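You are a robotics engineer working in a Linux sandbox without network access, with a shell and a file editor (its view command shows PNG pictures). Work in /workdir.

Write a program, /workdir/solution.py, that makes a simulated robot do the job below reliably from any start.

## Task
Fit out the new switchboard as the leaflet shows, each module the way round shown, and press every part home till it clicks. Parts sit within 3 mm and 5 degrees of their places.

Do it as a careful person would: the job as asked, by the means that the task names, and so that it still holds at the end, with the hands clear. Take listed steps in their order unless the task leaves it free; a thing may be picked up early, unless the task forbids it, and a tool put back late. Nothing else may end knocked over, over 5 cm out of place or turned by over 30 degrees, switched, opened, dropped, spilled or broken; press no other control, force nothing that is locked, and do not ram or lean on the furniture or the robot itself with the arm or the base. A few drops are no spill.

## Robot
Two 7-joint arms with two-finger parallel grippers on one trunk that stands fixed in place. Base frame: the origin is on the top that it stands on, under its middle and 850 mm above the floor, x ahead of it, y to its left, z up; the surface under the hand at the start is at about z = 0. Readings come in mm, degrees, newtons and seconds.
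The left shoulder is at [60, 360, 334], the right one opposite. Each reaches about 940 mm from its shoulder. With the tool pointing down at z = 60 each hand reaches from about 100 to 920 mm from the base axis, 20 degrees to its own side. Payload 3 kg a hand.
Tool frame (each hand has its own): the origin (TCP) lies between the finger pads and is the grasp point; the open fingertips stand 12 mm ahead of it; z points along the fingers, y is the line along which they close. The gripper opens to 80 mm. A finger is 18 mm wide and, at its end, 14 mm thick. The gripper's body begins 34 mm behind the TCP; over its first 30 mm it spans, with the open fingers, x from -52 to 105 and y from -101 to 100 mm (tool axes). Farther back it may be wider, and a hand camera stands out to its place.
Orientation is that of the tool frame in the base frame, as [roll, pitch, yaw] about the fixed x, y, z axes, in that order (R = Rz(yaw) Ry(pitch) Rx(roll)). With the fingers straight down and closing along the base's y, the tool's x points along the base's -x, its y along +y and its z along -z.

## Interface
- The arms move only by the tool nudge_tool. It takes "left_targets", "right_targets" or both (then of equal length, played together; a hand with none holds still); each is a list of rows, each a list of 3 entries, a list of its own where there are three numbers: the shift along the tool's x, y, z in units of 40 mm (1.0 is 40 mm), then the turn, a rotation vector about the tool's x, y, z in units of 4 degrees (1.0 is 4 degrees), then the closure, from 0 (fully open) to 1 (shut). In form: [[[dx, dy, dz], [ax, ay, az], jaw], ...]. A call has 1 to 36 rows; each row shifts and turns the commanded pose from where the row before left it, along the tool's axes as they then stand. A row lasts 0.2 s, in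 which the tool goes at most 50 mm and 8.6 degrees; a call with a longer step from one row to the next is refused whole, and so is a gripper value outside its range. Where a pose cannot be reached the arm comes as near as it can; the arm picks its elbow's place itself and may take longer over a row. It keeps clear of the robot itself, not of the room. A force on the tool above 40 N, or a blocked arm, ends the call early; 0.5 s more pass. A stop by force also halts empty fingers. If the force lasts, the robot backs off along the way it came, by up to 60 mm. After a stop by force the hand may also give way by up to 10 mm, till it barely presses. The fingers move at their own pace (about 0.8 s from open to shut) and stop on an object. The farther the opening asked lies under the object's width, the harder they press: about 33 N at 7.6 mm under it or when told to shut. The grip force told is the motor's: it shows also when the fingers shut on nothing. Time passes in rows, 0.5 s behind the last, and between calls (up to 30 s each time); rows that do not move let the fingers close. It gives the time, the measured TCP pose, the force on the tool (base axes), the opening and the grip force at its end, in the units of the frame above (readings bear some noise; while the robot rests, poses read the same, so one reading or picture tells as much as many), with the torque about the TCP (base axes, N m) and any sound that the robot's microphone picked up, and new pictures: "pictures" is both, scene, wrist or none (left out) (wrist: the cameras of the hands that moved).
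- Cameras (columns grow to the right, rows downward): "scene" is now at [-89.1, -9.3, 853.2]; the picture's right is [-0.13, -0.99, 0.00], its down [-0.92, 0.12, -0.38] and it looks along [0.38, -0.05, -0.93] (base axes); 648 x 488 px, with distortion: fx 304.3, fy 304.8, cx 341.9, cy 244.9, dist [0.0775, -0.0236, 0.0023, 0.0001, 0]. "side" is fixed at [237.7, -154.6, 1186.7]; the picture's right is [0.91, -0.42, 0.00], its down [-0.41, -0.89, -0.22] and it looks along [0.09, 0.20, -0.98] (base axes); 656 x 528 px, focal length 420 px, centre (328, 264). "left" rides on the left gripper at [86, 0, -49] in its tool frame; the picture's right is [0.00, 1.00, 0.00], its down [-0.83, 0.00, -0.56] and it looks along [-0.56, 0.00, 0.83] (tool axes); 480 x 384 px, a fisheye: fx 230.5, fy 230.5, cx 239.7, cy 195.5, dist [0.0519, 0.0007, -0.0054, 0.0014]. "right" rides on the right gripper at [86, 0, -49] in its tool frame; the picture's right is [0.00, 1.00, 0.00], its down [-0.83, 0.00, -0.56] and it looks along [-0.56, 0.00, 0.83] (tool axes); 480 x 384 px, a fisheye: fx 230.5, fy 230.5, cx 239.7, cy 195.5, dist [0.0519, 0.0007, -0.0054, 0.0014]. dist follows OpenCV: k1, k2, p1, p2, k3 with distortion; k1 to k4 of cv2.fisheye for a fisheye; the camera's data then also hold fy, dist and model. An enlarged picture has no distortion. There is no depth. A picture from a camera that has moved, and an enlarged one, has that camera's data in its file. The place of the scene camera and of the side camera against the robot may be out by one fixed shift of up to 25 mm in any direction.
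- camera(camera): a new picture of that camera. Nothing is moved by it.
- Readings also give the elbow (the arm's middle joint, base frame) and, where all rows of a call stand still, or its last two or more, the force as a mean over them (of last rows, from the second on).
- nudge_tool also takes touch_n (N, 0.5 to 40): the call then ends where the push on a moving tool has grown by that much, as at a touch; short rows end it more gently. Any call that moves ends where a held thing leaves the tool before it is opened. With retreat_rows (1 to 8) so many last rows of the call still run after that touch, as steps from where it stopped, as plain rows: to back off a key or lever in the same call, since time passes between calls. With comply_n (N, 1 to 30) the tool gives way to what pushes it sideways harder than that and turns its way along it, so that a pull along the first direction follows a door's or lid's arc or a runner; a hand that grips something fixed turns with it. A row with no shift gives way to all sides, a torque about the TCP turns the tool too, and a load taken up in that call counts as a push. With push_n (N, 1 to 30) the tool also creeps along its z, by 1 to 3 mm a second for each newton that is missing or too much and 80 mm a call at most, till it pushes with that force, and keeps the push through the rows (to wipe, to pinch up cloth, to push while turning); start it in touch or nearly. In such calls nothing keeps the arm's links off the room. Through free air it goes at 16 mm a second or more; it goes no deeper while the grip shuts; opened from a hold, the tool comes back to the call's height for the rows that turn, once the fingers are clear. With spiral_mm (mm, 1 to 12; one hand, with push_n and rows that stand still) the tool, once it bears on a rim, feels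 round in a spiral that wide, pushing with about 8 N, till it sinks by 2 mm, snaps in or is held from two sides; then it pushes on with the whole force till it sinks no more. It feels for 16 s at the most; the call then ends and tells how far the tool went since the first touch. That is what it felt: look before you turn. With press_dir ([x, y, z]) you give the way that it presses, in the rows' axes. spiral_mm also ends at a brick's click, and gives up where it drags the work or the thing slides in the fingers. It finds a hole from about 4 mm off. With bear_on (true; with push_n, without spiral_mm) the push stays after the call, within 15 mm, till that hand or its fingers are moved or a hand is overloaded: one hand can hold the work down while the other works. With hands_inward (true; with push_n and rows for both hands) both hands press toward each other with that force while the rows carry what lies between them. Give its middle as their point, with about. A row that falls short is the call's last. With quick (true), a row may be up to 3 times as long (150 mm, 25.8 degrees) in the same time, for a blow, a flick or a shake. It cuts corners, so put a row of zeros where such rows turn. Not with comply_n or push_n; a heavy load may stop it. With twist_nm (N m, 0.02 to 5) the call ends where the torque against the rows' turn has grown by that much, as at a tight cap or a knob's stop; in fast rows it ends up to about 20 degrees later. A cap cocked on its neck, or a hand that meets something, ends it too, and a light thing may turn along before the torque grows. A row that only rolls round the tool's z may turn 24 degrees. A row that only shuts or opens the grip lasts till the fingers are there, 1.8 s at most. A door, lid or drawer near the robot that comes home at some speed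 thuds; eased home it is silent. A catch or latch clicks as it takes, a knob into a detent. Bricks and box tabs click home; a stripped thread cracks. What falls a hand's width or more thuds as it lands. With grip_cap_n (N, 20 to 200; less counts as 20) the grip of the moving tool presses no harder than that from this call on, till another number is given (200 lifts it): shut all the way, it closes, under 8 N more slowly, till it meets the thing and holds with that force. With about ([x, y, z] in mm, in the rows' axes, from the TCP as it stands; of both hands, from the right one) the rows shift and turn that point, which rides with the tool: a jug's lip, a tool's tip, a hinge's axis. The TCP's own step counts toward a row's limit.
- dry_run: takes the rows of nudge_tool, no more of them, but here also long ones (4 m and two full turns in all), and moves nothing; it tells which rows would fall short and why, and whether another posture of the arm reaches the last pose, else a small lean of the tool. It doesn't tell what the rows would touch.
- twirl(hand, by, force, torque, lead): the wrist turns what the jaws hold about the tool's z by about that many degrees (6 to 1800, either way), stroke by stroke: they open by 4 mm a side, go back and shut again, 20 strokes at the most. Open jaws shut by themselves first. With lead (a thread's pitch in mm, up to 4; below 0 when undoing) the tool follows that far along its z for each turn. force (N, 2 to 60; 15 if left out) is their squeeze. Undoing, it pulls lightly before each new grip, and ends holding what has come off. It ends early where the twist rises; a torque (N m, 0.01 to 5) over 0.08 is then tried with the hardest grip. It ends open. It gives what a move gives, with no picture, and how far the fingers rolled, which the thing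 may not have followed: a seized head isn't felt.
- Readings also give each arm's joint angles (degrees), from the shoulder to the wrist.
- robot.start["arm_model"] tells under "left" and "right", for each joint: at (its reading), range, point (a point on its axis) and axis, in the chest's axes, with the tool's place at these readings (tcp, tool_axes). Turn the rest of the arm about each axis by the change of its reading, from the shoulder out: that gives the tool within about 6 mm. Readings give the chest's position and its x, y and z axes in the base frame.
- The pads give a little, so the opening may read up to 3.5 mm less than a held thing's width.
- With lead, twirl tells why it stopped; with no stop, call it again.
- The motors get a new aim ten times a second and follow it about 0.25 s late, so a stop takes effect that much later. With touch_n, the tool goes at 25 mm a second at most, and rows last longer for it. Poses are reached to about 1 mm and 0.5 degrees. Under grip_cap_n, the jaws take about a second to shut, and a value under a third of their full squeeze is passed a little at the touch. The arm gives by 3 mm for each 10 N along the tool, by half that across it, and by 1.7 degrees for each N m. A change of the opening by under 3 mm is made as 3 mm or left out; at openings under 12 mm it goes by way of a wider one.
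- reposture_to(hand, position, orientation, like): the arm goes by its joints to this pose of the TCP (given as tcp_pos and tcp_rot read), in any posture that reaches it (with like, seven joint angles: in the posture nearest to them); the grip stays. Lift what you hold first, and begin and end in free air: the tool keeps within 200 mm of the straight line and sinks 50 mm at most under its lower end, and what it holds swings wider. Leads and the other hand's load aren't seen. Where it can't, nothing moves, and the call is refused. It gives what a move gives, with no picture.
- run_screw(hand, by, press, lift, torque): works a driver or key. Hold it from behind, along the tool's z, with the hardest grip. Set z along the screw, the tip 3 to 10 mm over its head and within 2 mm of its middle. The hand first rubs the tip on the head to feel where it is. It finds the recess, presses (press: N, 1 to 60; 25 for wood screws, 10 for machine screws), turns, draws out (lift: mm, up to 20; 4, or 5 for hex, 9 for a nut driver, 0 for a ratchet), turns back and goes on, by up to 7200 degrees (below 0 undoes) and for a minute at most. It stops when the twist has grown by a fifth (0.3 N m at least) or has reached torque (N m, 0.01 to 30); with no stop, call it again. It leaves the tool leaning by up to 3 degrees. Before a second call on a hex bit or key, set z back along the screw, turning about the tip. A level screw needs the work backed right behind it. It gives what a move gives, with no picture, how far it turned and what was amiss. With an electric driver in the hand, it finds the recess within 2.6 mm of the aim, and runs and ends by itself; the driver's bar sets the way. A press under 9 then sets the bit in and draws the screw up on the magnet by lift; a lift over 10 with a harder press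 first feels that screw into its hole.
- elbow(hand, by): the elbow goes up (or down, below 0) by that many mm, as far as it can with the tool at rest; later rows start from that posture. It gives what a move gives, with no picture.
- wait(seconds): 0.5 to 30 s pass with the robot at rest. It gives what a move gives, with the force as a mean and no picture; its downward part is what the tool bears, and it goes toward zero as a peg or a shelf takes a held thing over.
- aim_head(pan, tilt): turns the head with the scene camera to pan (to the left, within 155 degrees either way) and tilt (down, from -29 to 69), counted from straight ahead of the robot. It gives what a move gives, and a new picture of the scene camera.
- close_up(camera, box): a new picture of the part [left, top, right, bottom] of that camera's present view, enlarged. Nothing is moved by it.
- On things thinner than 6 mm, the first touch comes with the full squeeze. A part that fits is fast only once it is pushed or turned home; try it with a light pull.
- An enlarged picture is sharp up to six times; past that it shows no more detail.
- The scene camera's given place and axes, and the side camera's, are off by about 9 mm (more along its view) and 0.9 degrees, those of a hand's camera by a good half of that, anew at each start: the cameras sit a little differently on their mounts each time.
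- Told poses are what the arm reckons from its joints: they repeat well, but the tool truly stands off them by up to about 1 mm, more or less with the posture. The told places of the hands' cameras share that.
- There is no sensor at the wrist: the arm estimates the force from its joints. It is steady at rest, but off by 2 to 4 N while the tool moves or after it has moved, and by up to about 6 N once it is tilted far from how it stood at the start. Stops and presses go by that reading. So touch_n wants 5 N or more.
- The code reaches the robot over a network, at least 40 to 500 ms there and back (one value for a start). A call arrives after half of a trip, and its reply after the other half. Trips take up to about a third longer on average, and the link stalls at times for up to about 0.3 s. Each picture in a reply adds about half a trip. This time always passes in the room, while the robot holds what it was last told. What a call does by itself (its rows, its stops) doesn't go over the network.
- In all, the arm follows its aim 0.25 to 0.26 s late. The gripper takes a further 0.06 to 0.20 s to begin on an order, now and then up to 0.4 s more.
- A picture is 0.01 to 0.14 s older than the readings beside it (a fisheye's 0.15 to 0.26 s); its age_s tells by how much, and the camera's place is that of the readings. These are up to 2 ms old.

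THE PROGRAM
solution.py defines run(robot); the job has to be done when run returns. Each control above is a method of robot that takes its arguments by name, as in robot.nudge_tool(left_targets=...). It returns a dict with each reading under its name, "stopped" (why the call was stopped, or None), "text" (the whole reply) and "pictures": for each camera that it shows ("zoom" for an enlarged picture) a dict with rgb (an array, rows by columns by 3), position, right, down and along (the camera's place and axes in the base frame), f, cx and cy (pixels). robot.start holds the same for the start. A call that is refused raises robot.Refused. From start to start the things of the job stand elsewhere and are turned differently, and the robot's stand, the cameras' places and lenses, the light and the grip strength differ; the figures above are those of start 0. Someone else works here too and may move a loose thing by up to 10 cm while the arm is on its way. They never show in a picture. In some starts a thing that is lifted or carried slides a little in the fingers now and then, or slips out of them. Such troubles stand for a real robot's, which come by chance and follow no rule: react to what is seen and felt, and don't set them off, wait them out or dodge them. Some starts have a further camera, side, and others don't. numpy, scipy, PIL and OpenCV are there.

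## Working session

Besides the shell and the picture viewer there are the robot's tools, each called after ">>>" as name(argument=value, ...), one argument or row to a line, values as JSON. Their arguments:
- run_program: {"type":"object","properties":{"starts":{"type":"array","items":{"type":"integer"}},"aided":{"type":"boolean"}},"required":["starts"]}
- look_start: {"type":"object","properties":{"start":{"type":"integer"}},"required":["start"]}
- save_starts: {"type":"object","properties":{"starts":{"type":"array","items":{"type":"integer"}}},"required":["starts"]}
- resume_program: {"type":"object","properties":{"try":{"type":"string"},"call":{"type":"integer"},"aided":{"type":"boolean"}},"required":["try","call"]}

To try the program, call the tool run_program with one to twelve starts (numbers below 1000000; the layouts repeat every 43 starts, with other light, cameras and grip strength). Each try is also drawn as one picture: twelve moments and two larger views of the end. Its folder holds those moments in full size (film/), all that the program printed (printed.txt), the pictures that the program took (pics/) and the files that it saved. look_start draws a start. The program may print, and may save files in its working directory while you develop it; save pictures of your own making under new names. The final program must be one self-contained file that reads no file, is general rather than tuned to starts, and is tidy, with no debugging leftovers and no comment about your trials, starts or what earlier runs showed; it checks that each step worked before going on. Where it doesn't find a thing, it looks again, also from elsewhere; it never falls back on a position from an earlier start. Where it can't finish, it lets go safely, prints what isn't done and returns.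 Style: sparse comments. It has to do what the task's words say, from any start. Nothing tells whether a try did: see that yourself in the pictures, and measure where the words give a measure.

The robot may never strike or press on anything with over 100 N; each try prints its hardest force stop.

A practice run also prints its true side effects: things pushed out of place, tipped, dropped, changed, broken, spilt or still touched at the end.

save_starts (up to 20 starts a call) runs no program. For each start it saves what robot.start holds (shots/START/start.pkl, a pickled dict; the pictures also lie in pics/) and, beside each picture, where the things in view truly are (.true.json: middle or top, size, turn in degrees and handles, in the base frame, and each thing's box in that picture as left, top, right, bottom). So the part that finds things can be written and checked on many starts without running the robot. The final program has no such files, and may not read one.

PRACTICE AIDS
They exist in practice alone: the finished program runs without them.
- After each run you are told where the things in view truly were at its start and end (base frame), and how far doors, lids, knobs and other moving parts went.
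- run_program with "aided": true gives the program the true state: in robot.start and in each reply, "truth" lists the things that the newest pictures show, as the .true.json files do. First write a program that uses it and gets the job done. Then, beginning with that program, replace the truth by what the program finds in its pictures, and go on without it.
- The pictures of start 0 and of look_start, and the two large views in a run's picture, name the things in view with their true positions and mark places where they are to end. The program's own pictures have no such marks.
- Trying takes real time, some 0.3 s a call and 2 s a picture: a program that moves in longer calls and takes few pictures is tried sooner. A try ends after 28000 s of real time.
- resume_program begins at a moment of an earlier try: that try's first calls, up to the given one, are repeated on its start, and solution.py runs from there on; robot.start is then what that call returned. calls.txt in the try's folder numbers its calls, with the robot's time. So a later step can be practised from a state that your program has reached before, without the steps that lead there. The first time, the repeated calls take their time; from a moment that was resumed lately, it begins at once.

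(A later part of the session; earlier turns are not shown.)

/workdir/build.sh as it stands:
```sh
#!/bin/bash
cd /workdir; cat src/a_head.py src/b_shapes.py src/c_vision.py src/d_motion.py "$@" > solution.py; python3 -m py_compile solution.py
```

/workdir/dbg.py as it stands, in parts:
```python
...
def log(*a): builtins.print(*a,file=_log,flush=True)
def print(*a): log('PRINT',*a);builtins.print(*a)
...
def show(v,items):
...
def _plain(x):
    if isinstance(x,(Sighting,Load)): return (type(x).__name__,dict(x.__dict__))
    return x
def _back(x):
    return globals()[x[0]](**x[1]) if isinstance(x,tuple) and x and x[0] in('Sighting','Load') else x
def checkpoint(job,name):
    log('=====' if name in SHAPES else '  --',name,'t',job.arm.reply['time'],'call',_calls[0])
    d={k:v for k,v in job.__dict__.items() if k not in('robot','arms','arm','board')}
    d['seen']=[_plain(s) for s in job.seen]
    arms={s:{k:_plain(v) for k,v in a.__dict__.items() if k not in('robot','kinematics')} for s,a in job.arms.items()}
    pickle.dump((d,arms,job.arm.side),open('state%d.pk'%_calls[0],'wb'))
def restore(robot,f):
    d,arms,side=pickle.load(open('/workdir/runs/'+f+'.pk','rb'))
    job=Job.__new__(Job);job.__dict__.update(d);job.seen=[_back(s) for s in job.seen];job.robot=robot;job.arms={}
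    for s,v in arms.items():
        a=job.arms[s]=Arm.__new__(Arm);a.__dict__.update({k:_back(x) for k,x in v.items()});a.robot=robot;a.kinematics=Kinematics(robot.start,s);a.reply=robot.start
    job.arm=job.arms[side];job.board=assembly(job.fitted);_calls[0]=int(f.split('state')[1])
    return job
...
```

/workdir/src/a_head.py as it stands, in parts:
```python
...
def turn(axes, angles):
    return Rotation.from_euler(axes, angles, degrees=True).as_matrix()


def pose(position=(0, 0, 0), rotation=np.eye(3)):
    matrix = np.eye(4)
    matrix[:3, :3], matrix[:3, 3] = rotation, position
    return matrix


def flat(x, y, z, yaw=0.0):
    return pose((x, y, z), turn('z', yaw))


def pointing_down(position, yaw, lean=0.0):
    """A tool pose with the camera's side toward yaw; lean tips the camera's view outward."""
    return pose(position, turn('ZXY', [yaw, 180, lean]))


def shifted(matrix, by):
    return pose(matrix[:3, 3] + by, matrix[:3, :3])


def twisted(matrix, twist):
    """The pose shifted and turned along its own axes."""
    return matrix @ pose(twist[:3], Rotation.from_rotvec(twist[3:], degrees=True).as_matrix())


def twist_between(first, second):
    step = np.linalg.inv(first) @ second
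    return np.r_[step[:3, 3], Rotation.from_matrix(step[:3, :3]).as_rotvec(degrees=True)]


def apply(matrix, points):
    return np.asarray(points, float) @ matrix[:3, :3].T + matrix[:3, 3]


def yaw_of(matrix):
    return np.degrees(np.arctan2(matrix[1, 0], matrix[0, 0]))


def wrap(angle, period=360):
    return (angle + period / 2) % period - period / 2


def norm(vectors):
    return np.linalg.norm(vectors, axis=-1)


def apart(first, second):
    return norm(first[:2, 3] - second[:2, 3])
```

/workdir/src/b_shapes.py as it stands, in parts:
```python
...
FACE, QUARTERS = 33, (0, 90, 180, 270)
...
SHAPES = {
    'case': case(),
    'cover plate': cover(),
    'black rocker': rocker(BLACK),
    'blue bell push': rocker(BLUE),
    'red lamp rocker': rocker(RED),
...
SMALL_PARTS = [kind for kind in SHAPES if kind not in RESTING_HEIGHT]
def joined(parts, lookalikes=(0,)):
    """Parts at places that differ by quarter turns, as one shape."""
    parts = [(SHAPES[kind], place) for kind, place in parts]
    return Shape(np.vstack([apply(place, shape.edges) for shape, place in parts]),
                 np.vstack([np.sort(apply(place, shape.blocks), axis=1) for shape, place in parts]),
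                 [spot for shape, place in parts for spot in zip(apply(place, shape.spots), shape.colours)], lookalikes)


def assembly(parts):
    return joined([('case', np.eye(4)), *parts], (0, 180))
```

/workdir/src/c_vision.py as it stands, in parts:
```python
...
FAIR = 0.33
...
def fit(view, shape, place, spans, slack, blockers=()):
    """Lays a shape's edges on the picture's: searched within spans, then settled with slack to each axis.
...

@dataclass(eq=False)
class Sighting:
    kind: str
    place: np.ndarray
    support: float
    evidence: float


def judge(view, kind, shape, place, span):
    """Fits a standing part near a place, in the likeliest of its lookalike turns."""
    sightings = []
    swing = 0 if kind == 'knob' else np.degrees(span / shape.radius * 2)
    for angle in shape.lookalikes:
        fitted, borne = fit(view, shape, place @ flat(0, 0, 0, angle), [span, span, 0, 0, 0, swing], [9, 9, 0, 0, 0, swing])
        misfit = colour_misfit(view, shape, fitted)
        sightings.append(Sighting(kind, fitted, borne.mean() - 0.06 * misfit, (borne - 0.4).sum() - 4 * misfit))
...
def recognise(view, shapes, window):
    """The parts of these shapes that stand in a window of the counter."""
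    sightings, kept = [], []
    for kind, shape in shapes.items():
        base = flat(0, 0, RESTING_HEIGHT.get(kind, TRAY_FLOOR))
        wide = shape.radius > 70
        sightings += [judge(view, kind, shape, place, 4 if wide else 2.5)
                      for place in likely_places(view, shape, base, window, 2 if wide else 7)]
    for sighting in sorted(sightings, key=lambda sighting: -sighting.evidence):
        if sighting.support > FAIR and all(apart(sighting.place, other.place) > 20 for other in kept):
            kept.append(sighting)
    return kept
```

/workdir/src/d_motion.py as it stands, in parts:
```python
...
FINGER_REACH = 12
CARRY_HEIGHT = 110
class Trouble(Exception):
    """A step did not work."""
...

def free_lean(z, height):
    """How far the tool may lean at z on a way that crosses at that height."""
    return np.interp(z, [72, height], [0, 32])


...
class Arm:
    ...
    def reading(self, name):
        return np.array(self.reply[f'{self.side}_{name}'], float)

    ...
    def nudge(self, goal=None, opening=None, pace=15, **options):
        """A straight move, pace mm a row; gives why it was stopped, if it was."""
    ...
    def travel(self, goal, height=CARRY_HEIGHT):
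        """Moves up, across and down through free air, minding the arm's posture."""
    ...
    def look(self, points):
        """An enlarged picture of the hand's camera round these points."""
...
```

View /workdir/v/a.png

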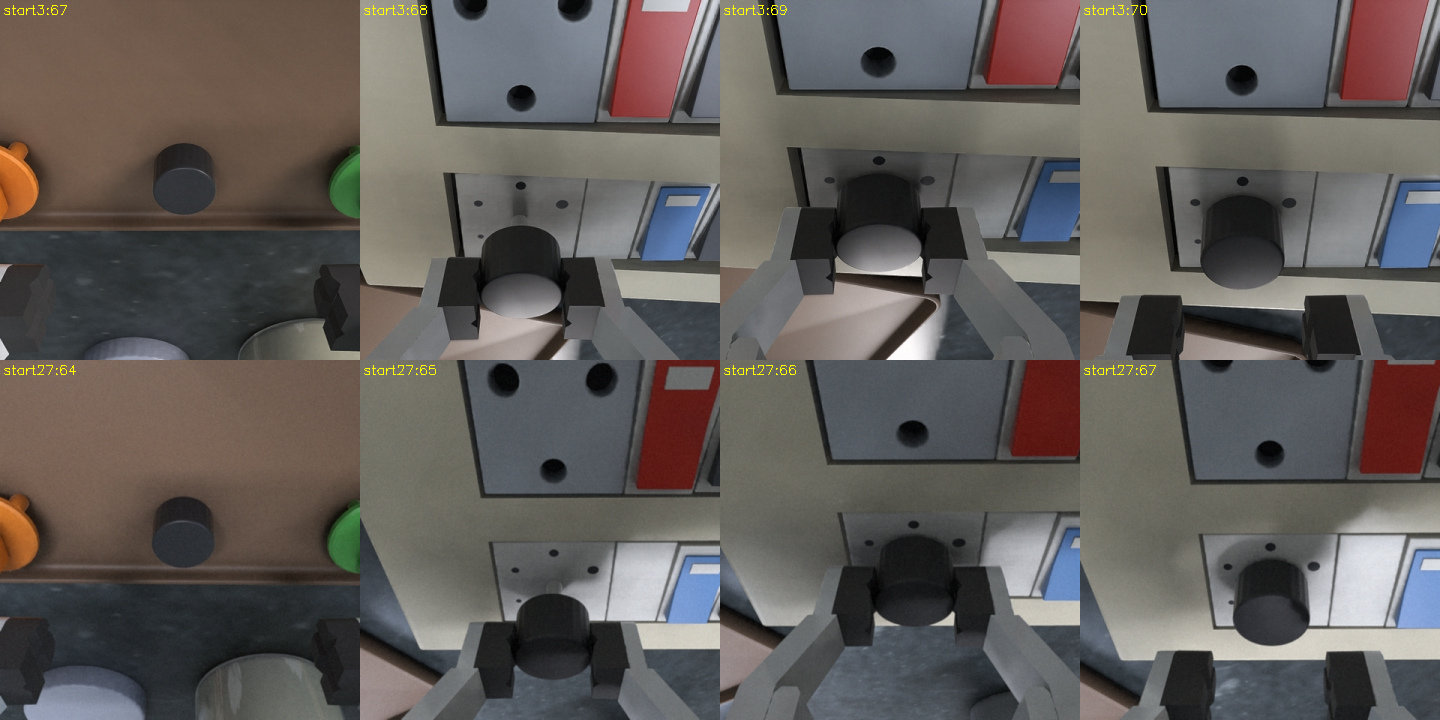

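```bash
cd /workdir && cp src/e_job.py src/e_job_old.py && python3 - <<'E'
s=open('src/d_motion.py').read()
a=s.index('@dataclass\nclass Load');b=s.index('def free_lean')
s=s[:a]+'''@dataclass
class Load:
    """What a hand holds: where it stood, the tool's planned pose in its frame, and how it has slid from that."""
    kind: str
    origin: np.ndarray
    hold: np.ndarray
    slide: np.ndarray
    width: float

    @property
    def place(self):
        return self.slide @ np.linalg.inv(self.hold)


'''+s[b:]
open('src/d_motion.py','w').write(s)
s=open('src/c_vision.py').read()
s=s.replace('''        if sighting.support > FAIR and all(apart(sighting.place, other.place) > 20 for other in kept):
''','''        gap = 100 if shapes[sighting.kind].radius > 70 else 20
        if sighting.support > FAIR and all(apart(sighting.place, other.place) > gap for other in kept):
''')
open('src/c_vision.py','w').write(s)
E
cat > src/e_job.py <<'E'

# ---------------------------------------------------------------- the job

# The leaflet's steps; places are in the case's frame, whose y points to the yellow arrow.
SUNK = 12.5
STEPS = [(kind, flat(*place)) for kind, place in (
    ('black rocker', (-56.25, 32, SUNK)), ('black rocker', (-33.75, 32, SUNK)),
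    ('blue bell push', (-11.25, 32, SUNK)), ('blank module', (11.25, 32, SUNK)),
    ('fan regulator', (45, 32, SUNK)),
    ('white outlet', (-45, -32, SUNK)), ('black rocker', (-11.25, -32, SUNK)),
    ('red lamp rocker', (11.25, -32, SUNK)), ('grey outlet', (45, -32, SUNK)),
    ('cover plate', (0, 0, 36)),
    ('knob', (45, 32, 45.5)),
    ('green cap', (-45, -32, 36.5)), ('orange cap', (45, -32, 36.5)))]


@dataclass
class Handling:
    """How a kind of part is taken, put in and pressed, in its own frame."""
    widths: dict        # between the fingers, for each yaw of the tool
    height: float       # of the TCP in the grip
    entry: float        # how far over its seat it begins to go in
    floor: float        # the level that the fingertips must not pass while they hold it
    spot: np.ndarray    # where the fingertips press
    spread: float = 0   # their opening for that
    slides: tuple = (0,)


ACROSS = {90: 21.7, 270: 21.7, 0: 44, 180: 44}
ROCKER = Handling(ACROSS, 37, 23.5, 50.5, flat(4, -7, 35.7))
WIDE = Handling(dict.fromkeys(QUARTERS, 44), 37, 23.5, 50.5, flat(0, 0, FACE), spread=14)
CAP = Handling({90: 13.8, 270: 13.8}, 27, 9, 0, flat(0, 0, 26.2))
HANDLING = {
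    'black rocker': ROCKER, 'blue bell push': ROCKER, 'red lamp rocker': ROCKER,
    'blank module': Handling(ACROSS, 37, 23.5, 50.5, flat(4, 0, FACE)),
    'fan regulator': WIDE, 'white outlet': WIDE, 'grey outlet': WIDE, 'green cap': CAP, 'orange cap': CAP,
    'knob': Handling(dict.fromkeys(QUARTERS, 25), 18, 9.5, 0, flat(0, 0, 16)),
    # The cover's middle bar ends lower than the modules, so one edge of the tilted fingers presses it.
    'cover plate': Handling({0: 18, 180: 18}, 15, 9.5, 46.5, pose((0, -2, 8), turn('x', 15)) @ flat(0, 14, 0), slides=(45, -45)),
}
PARKING = {'left': pointing_down((380, 500, 380), 180), 'right': pointing_down((280, -620, 400), 135)}
WINDOWS = {'case': [(265, -50, 130), (265, -230, 130), (265, 130, 130)],
           'cover plate': [(300, -385, 130), (300, -540, 130), (300, -230, 130)],
           'small': [(305, y, 100) for y in (150, 300, 450, 0, 580, -150)]}
GOOD = 0.5


def square(x, y, half, z):
    return np.array([(x + a * half, y + b * half, z) for a in (-1, 1) for b in (-1, 1)])


def corners(kind, place):
    blocks = SHAPES[kind].blocks
    return apply(place, np.stack(np.meshgrid(*np.c_[blocks[:, 0].min(0), blocks[:, 1].max(0)]), -1).reshape(-1, 3))


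def upright(tool):
    return pointing_down(tool[:3, 3], yaw_of(tool))


def at_height(tool, z):
    return shifted(tool, (0, 0, z - tool[2, 3]))


def grip_width(kind, hold):
    return HANDLING[kind].widths[round(yaw_of(hold)) % 360]


class Job:
    def __init__(self, robot):
        self.robot = robot
        self.arms = {side: Arm(robot, side) for side in ('left', 'right')}
        self.arm = None
        self.seen, self.fitted, self.barred = [], [], []
        self.case, self.case_lost, self.board = None, True, assembly([])
        self.tray_yaw = None
        self.released, self.misses = None, 0

    def use(self, side):
        """Only one arm at a time is out over the work."""
        if self.arm is not self.arms[side]:
            other = self.arms['right' if side == 'left' else 'left']
            other.travel(PARKING[other.side])
            self.arm = self.arms[side]
        if not self.arm.calibrated:
            self.calibrate()

    # ---- finding things

    def on_case(self, place):
        return (np.abs(apply(np.linalg.inv(self.case), place[:3, 3])[:2]) < (111, 76)).all()

    def note(self, view, kinds, window, least=FAIR):
        """Brings what is known of a window of the counter up to date."""
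        found = [sighting for sighting in recognise(view, {kind: SHAPES[kind] for kind in kinds}, window)
                 if sighting.support > least and not self.on_case(sighting.place)]
        self.seen = found + [old for old in self.seen if not (
            old.kind in kinds and np.abs(old.place[:2, 3] - window[:2]).max() < window[2] - 8
            or any(apart(old.place, new.place) < 20 for new in found))]
        return found

    def overlook(self, window, yaw=0):
        x, y, half = window
        self.arm.travel(pointing_down((max(x + 40, 345), y, 220), yaw))
        return self.arm.look(square(x, y, half + (25 if half < 120 else 60), 30))

    def find_case(self):
        windows = WINDOWS['case'] if self.case is None else [(*self.case[:2, 3], 130), *WINDOWS['case']]
        for yaw in (0, 40, -40):
            for window in windows:
                found = recognise(self.overlook(window, yaw), {'case': self.board}, window)
                log('find case', [(s.place[:2, 3], yaw_of(s.place), s.support) for s in found])
                if found:
                    self.case, self.case_lost = found[0].place, False
                    return
        raise Trouble('the case is nowhere to be seen')

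    def calibrate(self):
        """Finds how the hand's camera sits on its mount, from views of the case from three sides."""
        arm, board = self.arm, self.board
        for attempt in range(4):
            if self.case_lost or attempt:
                self.find_case()
            views = []
            for yaw, back, z in ((90, 10, 150), (0, 30, 125), (-90, 20, 110)):
                yaw += yaw_of(self.case) + 25 * attempt
                arm.travel(pointing_down(apply(flat(*self.case[:2, 3], z, yaw), (-back, 0, 0)), yaw))
                view = arm.look(corners('case', self.case))
                place, _ = fit(view, board, self.case, [16, 16, 0, 0, 0, 2], [99, 99, 0, 0, 0, 9])
                place, _ = fit(view, board, place, [4, 4, 8, 0, 0, 1], [99, 99, 9, 2, 2, 9])
                place, borne = fit(view, board, place, [1, 1, 1, 0, 0, 0], [99, 99, 9, 2, 2, 9])
                views.append((view.told, np.linalg.inv(view.camera) @ place, borne.mean()))

            def misfit(values):
                case = flat(*values[6:8], 0, values[8])
                return np.concatenate([*(twist_between(case, twisted(told, values[:6]) @ seen) * [1, 1, 1, 2, 2, 2]
                                         for told, seen, _ in views), values[:6] * [0.1, 0.1, 0.1, 1, 1, 1]])

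            result = least_squares(misfit, np.r_[arm.mount, self.case[:2, 3], yaw_of(self.case)])
            log('calib', result.x, [round(v[2], 2) for v in views], np.abs(result.fun[:-6]).max())
            if np.abs(result.fun[:-6]).max() < 1.5 and min(support for _, _, support in views) > FAIR:
                arm.mount, arm.calibrated = result.x[:6], True
                self.case = flat(*result.x[6:8], 0, result.x[8])
                return
        raise Trouble(f'the {arm.side} camera cannot be calibrated')

    def read_tray(self):
        """The parts lie on the tray all one way round, which the rockers show."""
        for yaw in (0, 40, -40):
            for window in WINDOWS['small'][:3]:
                self.note(self.overlook(window, yaw), SMALL_PARTS, window)
            log([(s.kind, s.place[:2, 3].round().tolist(), round(yaw_of(s.place)), round(s.support, 2)) for s in self.seen])
            yaws = np.array([yaw_of(part.place) for part in self.seen if SHAPES[part.kind].lookalikes != (0,)])
            agreeing = (np.abs(wrap(yaws[:, None] - yaws)) < 6).sum(1)
            if agreeing.max(initial=0) >= 3:
                self.tray_yaw = yaws[agreeing.argmax()]
                return
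        raise Trouble('the tray of parts is nowhere to be seen')

    def way_round(self, part):
        """A part that looks the same both ways round is taken to lie as the others do."""
        if SHAPES[part.kind].lookalikes == (0,):
            period = 1 if part.kind == 'knob' else 180
            return flat(*part.place[:3, 3], self.tray_yaw + wrap(yaw_of(part.place) - self.tray_yaw, period))
        return part.place

    # ---- taking a part

    def finger_room(self, kind, place, hold):
        """The free space beside the fingers when they lie against the part."""
        room, back = 30, np.linalg.inv(place @ hold)
        for other in self.seen:
            if apart(other.place, place) > 20 and other.kind in SMALL_PARTS:
                x, y, z = apply(back @ other.place, SHAPES[other.kind].edges.reshape(-1, 3)).T
                beside = (z < FINGER_REACH + 2) & (np.abs(x) < 11)
                room = min([room, *(np.abs(y[beside]) - grip_width(kind, hold) / 2 - 14)])
        return room

    def choose_hold(self, part, seat):
        """The cost of the easiest grip on a part, and the tool's pose for it in the part's frame."""
        way, place, ease, options = HANDLING[part.kind], self.way_round(part), self.arm.kinematics.ease, []
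        for yaw, width in way.widths.items():
            for slide in way.slides:
                hold = pointing_down((slide, 0, way.height), yaw)
                tool = place @ hold
                cost = (ease(tool) + ease(shifted(tool, (0, 0, 28))) + ease(self.case @ seat @ hold)
                        + 500 * (slide < 0) + 500 * (width > min(way.widths.values()))
                        + 100 * max(0, 4 - self.finger_room(part.kind, place, hold)) ** 2
                        + 0.3 * abs(wrap(yaw_of(tool) - yaw_of(self.arm.aim)))
                        + 5000 * sum(apart(tool, bad) < 10 and abs(wrap(yaw_of(tool) - yaw_of(bad))) < 15 for bad in self.barred))
                options.append((cost, hold))
        return min(options, key=lambda option: option[0])

    def approach(self, kind, seat):
        """Brings the hand over a part of this kind, as a fresh close look shows it; gives the part and the hold."""
        kinds = SMALL_PARTS if kind in SMALL_PARTS else [kind]
        searches = [(window, yaw) for yaw in (0, 40, -40) for window in WINDOWS.get(kind, WINDOWS['small'])]
        for _ in range(len(searches) + 8):
            options = [(*self.choose_hold(part, seat), part) for part in self.seen if part.kind == kind]
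            options = [option for option in options if option[0] < np.inf]
            if not options:
                if not searches:
                    break
                window, yaw = searches.pop(0)
                self.note(self.overlook(window, yaw), kinds, window)
                continue
            _, hold, part = min(options, key=lambda option: option[0])
            hover = at_height(self.way_round(part) @ hold, 70 if kind in SMALL_PARTS else 75)
            self.barred.append(hover)
            self.arm.travel(hover)
            self.barred.pop()
            x, y = part.place[:2, 3]
            view = self.arm.look(square(x, y, 50, 25) if kind in SMALL_PARTS else corners(kind, part.place))
            for part in self.note(view, kinds, (x, y, 42)):
                show(view, [(SHAPES[part.kind], part.place)])
                if part.kind == kind:
                    cost, hold = self.choose_hold(part, seat)
                    tool = self.way_round(part) @ hold
                    log('close', kind, part.place[:3, 3], round(yaw_of(part.place), 1), 'sup %.2f ev %.0f cost %.0f' % (part.support, part.evidence, cost), 'hold', round(yaw_of(hold)))
                    if part.support < GOOD:
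                        self.seen.remove(part)
                    elif cost < np.inf and apart(tool, hover) < 8 and abs(wrap(yaw_of(tool) - yaw_of(hover))) < 15:
                        return part, hold
        raise Trouble(f'no {kind} is to be seen within reach')

    def lower(self, goal, gap):
        """Goes down to the goal, making up for the arm's lag from gap mm above it; ends at a touch.

        Gives how far above the goal the tool stands.
        """
        arm = self.arm
        above = shifted(goal, (0, 0, gap))
        if not arm.nudge(above, pace=5, touch_n=9):
            lag = (arm.tool[:3, 3] - above[:3, 3]) * [1, 1, 0]
            arm.nudge(shifted(goal, -lag), pace=2, touch_n=9)
        log('  lower end', arm.tool[:3, 3] - goal[:3, 3], arm.reading('wrist_force'))
        return arm.tool[2, 3] - goal[2, 3]

    def take(self, kind, place, hold):
        """From above a part: grips it and lifts it."""
        arm, width = self.arm, grip_width(kind, hold)
        tool = place @ hold @ flat(0, (0, 1.3, -1.3)[self.misses % 3], 0)
        hover = at_height(tool, arm.aim[2, 3])
        arm.nudge(hover, opening=width + np.clip(self.finger_room(kind, place, hold), 4, 12))
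        arm.nudge()
        self.misses += 1
        if self.lower(tool, SHAPES[kind].top + FINGER_REACH + 3 - hold[2, 3]) > 2.5:
            arm.nudge(hover)
            raise Trouble(f'the fingers met something beside the {kind}')
        arm.nudge(opening=0)
        log('  gripped', arm.reading('width'), arm.reading('gripper_force'))
        if not -3.5 < arm.reading('width') - width < 1.5:
            arm.nudge(opening=width + 6)
            arm.nudge(hover)
            raise Trouble(f'the {kind} is not between the fingers')
        self.seen = [other for other in self.seen if apart(other.place, place) > 10]
        self.released, self.misses = None, 0
        slide = np.linalg.inv(arm.tool) @ place @ hold
        slide[1, 3] = 0
        arm.held = Load(kind, place, hold, slide, float(arm.reading('width')))
        arm.nudge(hover, pace=6)

    # ---- putting it in

    def track_case(self, view, blockers):
        case, borne = fit(view, self.board, self.case, [3, 3, 0, 0, 0, 1], [3, 3, 0, 0, 0, 1], blockers)
        log('case', twist_between(self.case, case)[[0, 1, 5]], round(borne.mean(), 2))
        if borne.mean() < 0.4:
            self.case_lost = True
            raise Trouble('the case is not where it was')
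        self.case = case

    def sight_seat(self, seat):
        """From above the seat: how the held part hangs, and where the seat is."""
        arm, load = self.arm, self.arm.held
        shape = joined([(load.kind, np.linalg.inv(load.hold))])
        view = arm.look(np.vstack([corners(load.kind, arm.tool @ load.place), square(*(self.case @ seat)[:2, 3], 50, 36)]))
        held, borne = fit(view, shape, arm.tool @ load.slide, [3, 1, 6, 0, 0, 0], [2, 0.7, 3, 0.4, 0.4, 0.5])
        tipped, better = fit(view, shape, arm.tool @ load.slide, [4, 1, 6, 0, 9, 0], [2, 0.7, 3, 0.4, 3, 0.5])
        if better.mean() > borne.mean() + 0.15:
            held, borne = tipped, better
        log('held', twist_between(arm.tool, held), round(borne.mean(), 2), round(better.mean(), 2))
        if borne.mean() < GOOD:
            self.put_back()
            raise Trouble(f'the {load.kind} has shifted in the fingers')
        load.slide = np.linalg.inv(arm.tool) @ held
        self.track_case(view, [(held, shape.solids)])
        show(view, [(shape, held), (self.board, self.case)])

    def release(self):
        arm, load = self.arm, self.arm.held
        arm.held = None
        arm.nudge(opening=grip_width(load.kind, load.hold) + 7)
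        arm.nudge(shifted(arm.aim, (0, 0, 25)), pace=6)

    def put_back(self):
        arm, load = self.arm, self.arm.held
        tool = load.origin @ np.linalg.inv(load.place)
        arm.travel(upright(shifted(tool, (0, 0, 30))), 150 if load.kind == 'cover plate' else CARRY_HEIGHT)
        arm.nudge(shifted(tool, (0, 0, 30)))
        self.lower(shifted(tool, (0, 0, -1)), 12)
        self.release()
        if self.on_case(load.origin):
            self.released = load
        else:
            self.seen.append(Sighting(load.kind, load.origin, GOOD, 0))

    def insert(self, kind, seat):
        """Lets go of the held part once it has gone some way into its seat."""
        arm, load, way = self.arm, self.arm.held, HANDLING[kind]
        lift = self.board.top + 5 - seat[2, 3]

        def goal(above, aside=(0, 0)):
            return self.case @ seat @ flat(*aside, above) @ np.linalg.inv(load.place)

        arm.travel(upright(goal(lift)), 150 if kind == 'cover plate' else CARRY_HEIGHT)
        checkpoint(self, 'over')
        for aside in (0, 0), (0, 0), (1.3, 0), (-1.3, 0), (0, 1.3), (0, -1.3):
            for _ in range(3):
                self.sight_seat(seat)
                off = apart(goal(lift), arm.tool)
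                arm.nudge(goal(lift))
                if off < 2:
                    break
            depth = max(-1, way.floor + FINGER_REACH - goal(0)[2, 3])
            arm.clicked = False
            reached = depth + self.lower(goal(depth, aside), way.entry + 3 - depth)
            log('  reached', round(reached, 1), 'of', round(depth, 1))
            if reached < max(way.entry - 3, depth + 3):
                self.released = load
                self.release()
                return
            arm.nudge(goal(lift, aside), pace=6)
        self.put_back()
        raise Trouble(f'the {kind} does not go in')

    def inspect(self, kind, seat):
        """Where the part that was let go stands in its seat."""
        arm, shape, way = self.arm, SHAPES[kind], HANDLING[kind]
        hover = self.case @ seat @ flat(0, 0, way.entry + 20) @ self.released.hold
        if norm(arm.tool[:3, 3] - hover[:3, 3]) > 25:
            arm.travel(hover)
        view = arm.look(np.vstack([corners(kind, self.case @ seat), square(*(self.case @ seat)[:2, 3], 45, 40)]))
        place, borne = fit(view, shape, self.case @ seat @ flat(0, 0, way.entry / 2), [3, 3, way.entry / 2 + 2, 0, 0, 0],
                           [1, 1, 5, 1, 1, 0 if kind == 'knob' else 1], [(self.case, self.board.solids)])
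        log('inspect', twist_between(self.case @ seat, place), round(borne.mean(), 2))
        show(view, [(shape, place)])
        return place

    def press(self, kind, seat, most):
        """Presses a part down with growing force till it clicks; gives how far over its seat it stayed."""
        arm, way = self.arm, HANDLING[kind]
        home = self.case @ seat @ way.spot @ pointing_down((0, 0, FINGER_REACH), yaw_of(self.released.hold))
        hover = shifted(home, (0, 0, way.entry + 6))
        arm.nudge(at_height(home, max(hover[2, 3], arm.aim[2, 3])), opening=way.spread)
        arm.nudge(hover)
        rest = arm.reading('wrist_force')[2]
        self.lower(shifted(home, (0, 0, -2)), way.entry)
        trace = []
        for _ in range(24):
            trace.append('%.1f/%.0f' % (arm.tool[2, 3] - home[2, 3], arm.reading('wrist_force')[2] - rest))
            if arm.clicked or arm.reading('wrist_force')[2] - rest > most or arm.nudge(shifted(arm.aim, (0, 0, -1.5))):
                break
        log('  press', *trace, 'CLICK' if arm.clicked else 'NO CLICK')
        proud = arm.tool[2, 3] - home[2, 3]
        arm.nudge(shifted(hover, (0, 0, 10)), pace=8)
        arm.nudge(upright(arm.aim), opening=80)
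        return proud

    def install(self, kind, seat):
        if self.case_lost or self.tray_yaw is None:
            self.use('left')
            if self.case_lost:
                self.find_case()
            if self.tray_yaw is None:
                self.read_tray()
        self.use('right' if kind == 'cover plate' else 'left')
        if not self.released:
            if not self.arm.held:
                part, hold = self.approach(kind, seat)
                self.take(kind, self.way_round(part), hold)
            self.insert(kind, seat)
        checkpoint(self, 'placed')
        self.inspect(kind, seat)
        for most in 30, 34:
            if not self.arm.clicked:
                proud = self.press(kind, seat, most)
        if not self.arm.clicked:
            if proud > HANDLING[kind].entry - 3:
                self.take(kind, self.inspect(kind, seat), self.released.hold)
            raise Trouble(f'the {kind} has not clicked')
        self.inspect(kind, seat)
        self.released = None
        self.fitted.append((kind, seat))
        self.board = assembly(self.fitted)

    def back_off(self):
        arm = self.arm
        if arm:
            clear = 95 if self.case is not None and self.on_case(arm.tool) else 70
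            arm.nudge(upright(at_height(arm.tool, max(clear, arm.tool[2, 3]))), pace=8)
            if not arm.held:
                arm.nudge(opening=80)

    def attempt(self, action, *arguments):
        try:
            action(*arguments)
            return True
        except (Trouble, self.robot.Refused) as trouble:
            print(f'{action.__name__}: {trouble}')
            return False

    def run(self):
        for kind, seat in STEPS[len(self.fitted):]:
            checkpoint(self, kind)
            for _ in range(7):
                if self.attempt(self.install, kind, seat):
                    break
                self.attempt(self.back_off)
            else:
                break
        for arm in self.arms.values():
            if arm.held:
                self.attempt(self.use, arm.side)
                self.attempt(self.put_back)
        if self.arm:
            self.attempt(self.arm.travel, PARKING[self.arm.side])
        undone = [kind for kind, _ in STEPS[len(self.fitted):]]
        print('Not fitted: ' + ', '.join(undone) if undone else 'Every part has clicked home.')


def run(robot):
    Job(robot).run()
E
python3 - <<'E'
s=open('/workdir/dbg.py').read()
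s=s.replace("'t',job.arm.reply['time']","'t',(job.arm or job.arms['left']).reply['time']").replace("(d,arms,job.arm.side)","(d,arms,job.arm and job.arm.side)").replace("job.arm=job.arms[side]","job.arm=job.arms.get(side)")
s=s.replace("d['seen']=[_plain(s) for s in job.seen]","d['seen']=[_plain(s) for s in job.seen];d['released']=_plain(job.released)")
s=s.replace("job.robot=robot;job.arms={}","job.robot=robot;job.arms={};job.released=_back(d.get('released'));job.__dict__.setdefault('misses',0);job.__dict__.setdefault('case_lost',False)")
open('/workdir/dbg.py','w').write(s)
E
cat > e7.py <<'E'

def run(robot):
    job=restore(robot,'017_start3/state446');job.run()
E
./build.sh src/e_job.py e7.py dbg.py; ls runs/017_start3/state446.pk
```

```text
runs/017_start3/state446.pk
```

>>> resume_program(
  try="017_start3",
  call=445,
)

```text
start 3: the program ran to its end; ended at 916 s after 198 calls; force stops 0; side effects: none; picture: runs/020_start3/film.png
truly, at the start (base frame, mm): switchboard case middle [260.0, 10.0, 18.0], turned 20.0 degrees; black rocker middle [239.0, 335.0, 23.0], turned -90.0 degrees; black rocker middle [239.0, 415.0, 23.0], turned -90.0 degrees; blue bell push middle [239.0, 215.0, 23.0], turned -90.0 degrees; blank module middle [239.0, 295.0, 21.0], turned -90.0 degrees; fan regulator middle [313.0, 315.0, 25.0], turned -90.0 degrees; white outlet module middle [313.0, 235.0, 21.0], turned -90.0 degrees; black rocker middle [239.0, 255.0, 23.0], turned -90.0 degrees; red lamp rocker middle [239.0, 375.0, 23.0], turned -90.0 degrees; grey outlet module middle [313.0, 395.0, 21.0], turned -90.0 degrees; black fan knob middle [379.0, 315.0, 12.0], turned -90.0 degrees; green safety cap middle [379.0, 395.0, 17.0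], turned -90.0 degrees; cover plate middle [289.0, -334.0, 20.0], turned -80.0 degrees; orange safety cap middle [379.0, 235.0, 17.0], turned -90.0 degrees; switchboard leaflet middle [549.0, -33.0, 133.0], turned -90.0 degrees; ceiling light switch middle [638.0, 374.0, 265.0], turned to 7.0 degrees (shut -7.0, open 7.0)
truly, at the end (base frame, mm): switchboard case middle [260.0, 11.0, 18.0], turned 21.0 degrees; black rocker middle [261.0, -23.0, 32.0], turned 20.0 degrees; black rocker middle [217.0, 29.0, 32.0], turned 21.0 degrees; blue bell push middle [239.0, 36.0, 31.0], turned 21.0 degrees; blank module middle [259.0, 45.0, 29.0], turned 21.0 degrees; fan regulator middle [291.0, 57.0, 33.0], turned 20.0 degrees; white outlet module middle [229.0, -35.0, 29.0], turned 21.0 degrees; black rocker middle [196.0, 21.0, 32.0], turned 21.0 degrees; red lamp rocker middle [282.0, -16.0, 31.0], turned 20.0 degrees; grey outlet module middle [314.0, -3.0, 29.0], turned 20.0 degrees; black fan knob middle [291.0, 57.0, 53.0], turned 20.0 degrees; green safety cap middle [229.0, -35.0, 50.0], turned 21.0 degrees; cover plate middle [260.0, 11.0, 40.0], turned 20.0 degrees; orange safety cap middle [314.0, -3.0, 50.0], turned 20.0 degrees; kettle lid middle [465.0, -732.0, 185.0], turned to -0.0 degrees (shut 0.0, open 80.0); ceiling light switch middle [638.0, 374.0, 265.0], turned to 7.0 degrees (shut -7.0, open 7.0)
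truly, parts that move: ceiling light switch turns from -7 (shut) to 7 (open) degrees: 7 at the start, 7 to 7 on the way, 7 at the end; sink light switch turns from -7 (shut) to 7 (open) degrees: -7 at the start, -7 to -7 on the way, -7 at the end; right socket switch turns from -7 (shut) to 7 (open) degrees: -7 at the start, -7 to -7 on the way, -7 at the end; kettle lid turns from 0 (shut) to 80 (open) degrees: -0 at the start, -0 to -0 on the way, -0 at the end
Every part has clicked home.
```

```bash
cd /workdir && cut -c1-200 runs/020_start3/log.txt
```

```text
===== cover plate t 631.1 call 446
[v001] [v002] [v003] calib [  1.37   2.02   5.91  -0.55  -0.52  -0.3  260.35  10.68  20.87] [0.58, 0.61, 0.58] 0.46042015108940537
[v004] [v005] close cover plate [ 287.84 -333.63   16.  ] 100.3 sup 0.87 ev 92 cost 71 hold 180
  lower end [-0.7  0.8  0.5] [ 1.7 -0.1  1.1]
  gripped 16.6 35.7
REFUSED [ 65.  10.  -6. 151.   4.  12.  34.] [302.  26. 105.]
  -- over t 720.9 call 500
[v006] held [-0.58  0.25  1.22  0.02 -4.1  -0.58] 0.9 0.9
case [-0.02 -0.44  0.07] 0.63
  lower end [-0.34  0.06 -0.2 ] [ 1.4  0.1 -0.4]
  reached 6.0 of 6.2
  -- placed t 728.4 call 506
[v007] inspect [-0.42 -0.05  1.56  0.02  0.1  -0.2 ] 0.83
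  lower end [ 0.22 -0.42  3.39] [1.1 0.8 0.7]
   ! 516 [258.  17.  59.] w 0.0 ['heard: snap'] None
  press 1.4/1 1.4/4 1.3/8 1.2/11 1.0/16 -0.0/18 CLICK
[v008] inspect [-0.83 -0.08  0.24  0.16  0.06 -0.24] 0.65
===== knob t 744.7 call 522
[v009] close knob [378.82 315.67   4.  ] 45.0 sup 0.89 ev 14 cost 135 hold -90
  lower end [ 0.38  0.63 -0.1 ] [-0.8  0.7  0.4]
  gripped 25.0 35.6
  -- over t 783.4 call 545
[v010] held [ 0.86  0.8  -0.7   0.06 -0.17  0.  ] 0.68 0.83
case [-1.53  1.46 -0.82] 0.67
  lower end [-0.03  0.31  2.81] [-0.2  0.1  0.3]
  reached 1.8 of -1
  -- placed t 790.5 call 551
[v011] inspect [-0.21  0.31  1.65  0.34 -0.06 -0.  ] 0.78
  lower end [ 0.02 -0.31  3.3 ] [-1.1  1.5  1.4]
   ! 561 [290.  56.  73.] w 0.0 ['heard: snap'] None
  press 1.3/1 1.1/6 1.0/11 1.0/14 0.8/20 -0.2/21 CLICK
[v012] inspect [ 0.33  0.19 -0.02  0.46 -0.11 -0.  ] 0.77
===== green cap t 803.3 call 564
[v013] close green cap [377.87 394.48   4.  ] -90.0 sup 0.71 ev 35 cost 133 hold 90
  lower end [-0.27 -0.38 -0.8 ] [0.4 1.6 0.2]
  gripped 13.2 36.4
  -- over t 835.5 call 583
[v014] held [-0.49  0.75  0.27  0.02  0.12  0.14] 0.78 0.76
case [ 2.7  -1.28  0.19] 0.72
  lower end [ 0.26 -0.68  1.54] [0.1 0.4 4.3]
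  reached 0.5 of -1
  -- placed t 843.5 call 589
[v015] inspect [-0.55  0.8   1.34  0.27  0.1  -0.37] 0.74
  lower end [ 0.29 -0.68  3.9 ] [-0.3  1.9  1. ]
   ! 600 [231. -36.  75.] w 0.0 ['heard: snap'] None
  press 1.9/0 1.8/6 1.7/8 1.7/10 1.6/16 1.5/19 0.6/20 CLICK
[v016] inspect [-0.34  0.33  0.3   0.24  0.2  -0.24] 0.79
===== orange cap t 857.0 call 603
[v017] [v018] close orange cap [378.   234.54   4.  ] -90.7 sup 0.69 ev 30 cost 93 hold 90
  lower end [-0.8   0.06 -0.3 ] [-0.5  1.8  0.9]
  gripped 13.1 36.2
  -- over t 888.8 call 621
[v019] held [ 0.29  0.78  0.06 -0.11  0.01 -0.22] 0.79 0.8
case [-0.37  0.37 -0.04] 0.69
  lower end [-0.3  -0.26  2.04] [-0.7  2.5  3.5]
  reached 1.0 of -1
  -- placed t 896.6 call 627
[v020] inspect [-0.28  0.18  1.46  0.11 -0.18 -0.33] 0.79
  lower end [ 0.46 -0.4   4.  ] [-0.5  1.6  1.7]
   ! 636 [315.  -4.  75.] w 0.0 ['heard: snap'] None
  press 2.0/1 1.8/5 1.8/7 1.7/11 0.5/14 CLICK
[v021] inspect [ 0.05  0.29  0.44  0.21 -0.2  -0.3 ] 0.78
PRINT Every part has clicked home.
END calls 644
```

View /workdir/runs/020_start3/film.png

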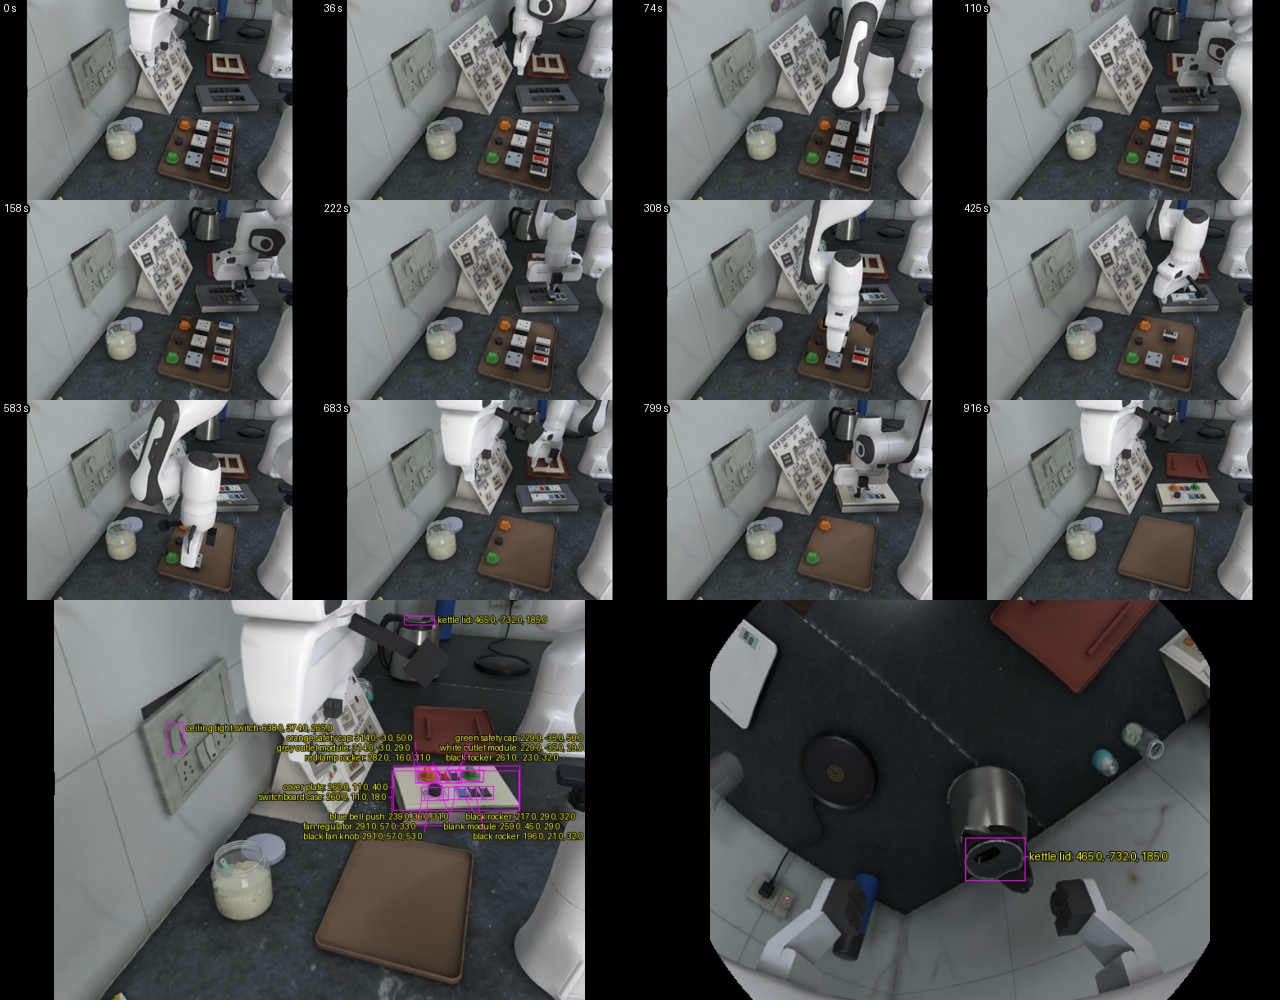

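```bash
cd /workdir && sed -i 's/case, borne = fit(view, self.board, self.case, \[3, 3, 0, 0, 0, 1\], \[3, 3, 0, 0, 0, 1\], blockers)/case, borne = fit(view, self.board, self.case, [5, 5, 0, 0, 0, 1.5], [3, 3, 0, 0, 0, 1], blockers)/' src/e_job.py && ./build.sh src/e_job.py dbg.py && cat > sm.py <<'E'
import sys,re,glob
# short summary of logs
for d in sys.argv[1:]:
  for f in sorted(glob.glob(f'/workdir/runs/{d}*/log.txt')):
    L=open(f).read().split('\n');print('#####',f.split('/')[-2],L[-2] if len(L)>1 else '')
    kind='';F=[];held=[];case=[];close=[];ins=[];reach=[]
    for l in L:
        m=re.match('===== (.*) t (.*) call (.*)',l)
        if m: kind=m[1];call=m[3]
        m=re.search(r'press (.*) (NO CLICK|CLICK)',l)
        if m:
            F.append(m[1].split()[-1 if m[2]=='CLICK' and 'NO' not in l else -2].split('/')[-1]+('' if 'NO CLICK' not in l else 'X'))
        m=re.search(r'held \[(.*)\] (\S+) (\S+)',l)
        if m:
            t=[float(x) for x in m[1].split()];held.append(float(m[2]))
            if abs(t[4])>2.5 or abs(t[2])>4 or abs(t[0])>3: print('  ',kind,l[:90])
        m=re.search(r'^case \[(.*)\] (\S+)',l)
        if m: case.append(float(m[2]))
        m=re.search(r'close .* sup (\S+)',l)
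        if m: close.append(float(m[1]))
        m=re.search(r'inspect \[(.*)\] (\S+)',l)
        if m: ins.append(float(m[2]))
        m=re.search(r'reached (\S+) of (\S+)',l)
        if m and float(m[1])-float(m[2])>3.5: print('  ',kind,call,l)
        if re.search('PRINT|Traceback|Error|NO CLICK',l) or ('!' in l and "['heard: snap'] None" not in l): print('  ',kind,call,l[:230])
    r=lambda x:'%.2f-%.2f(%d)'%(min(x),max(x),len(x)) if x else '-'
    print('   forces',*F,'| held',r(held),'case',r(case),'close',r(close),'insp',r(ins),'refused',sum('REFUSED' in l for l in L))
E
```

```text
(no output)
```

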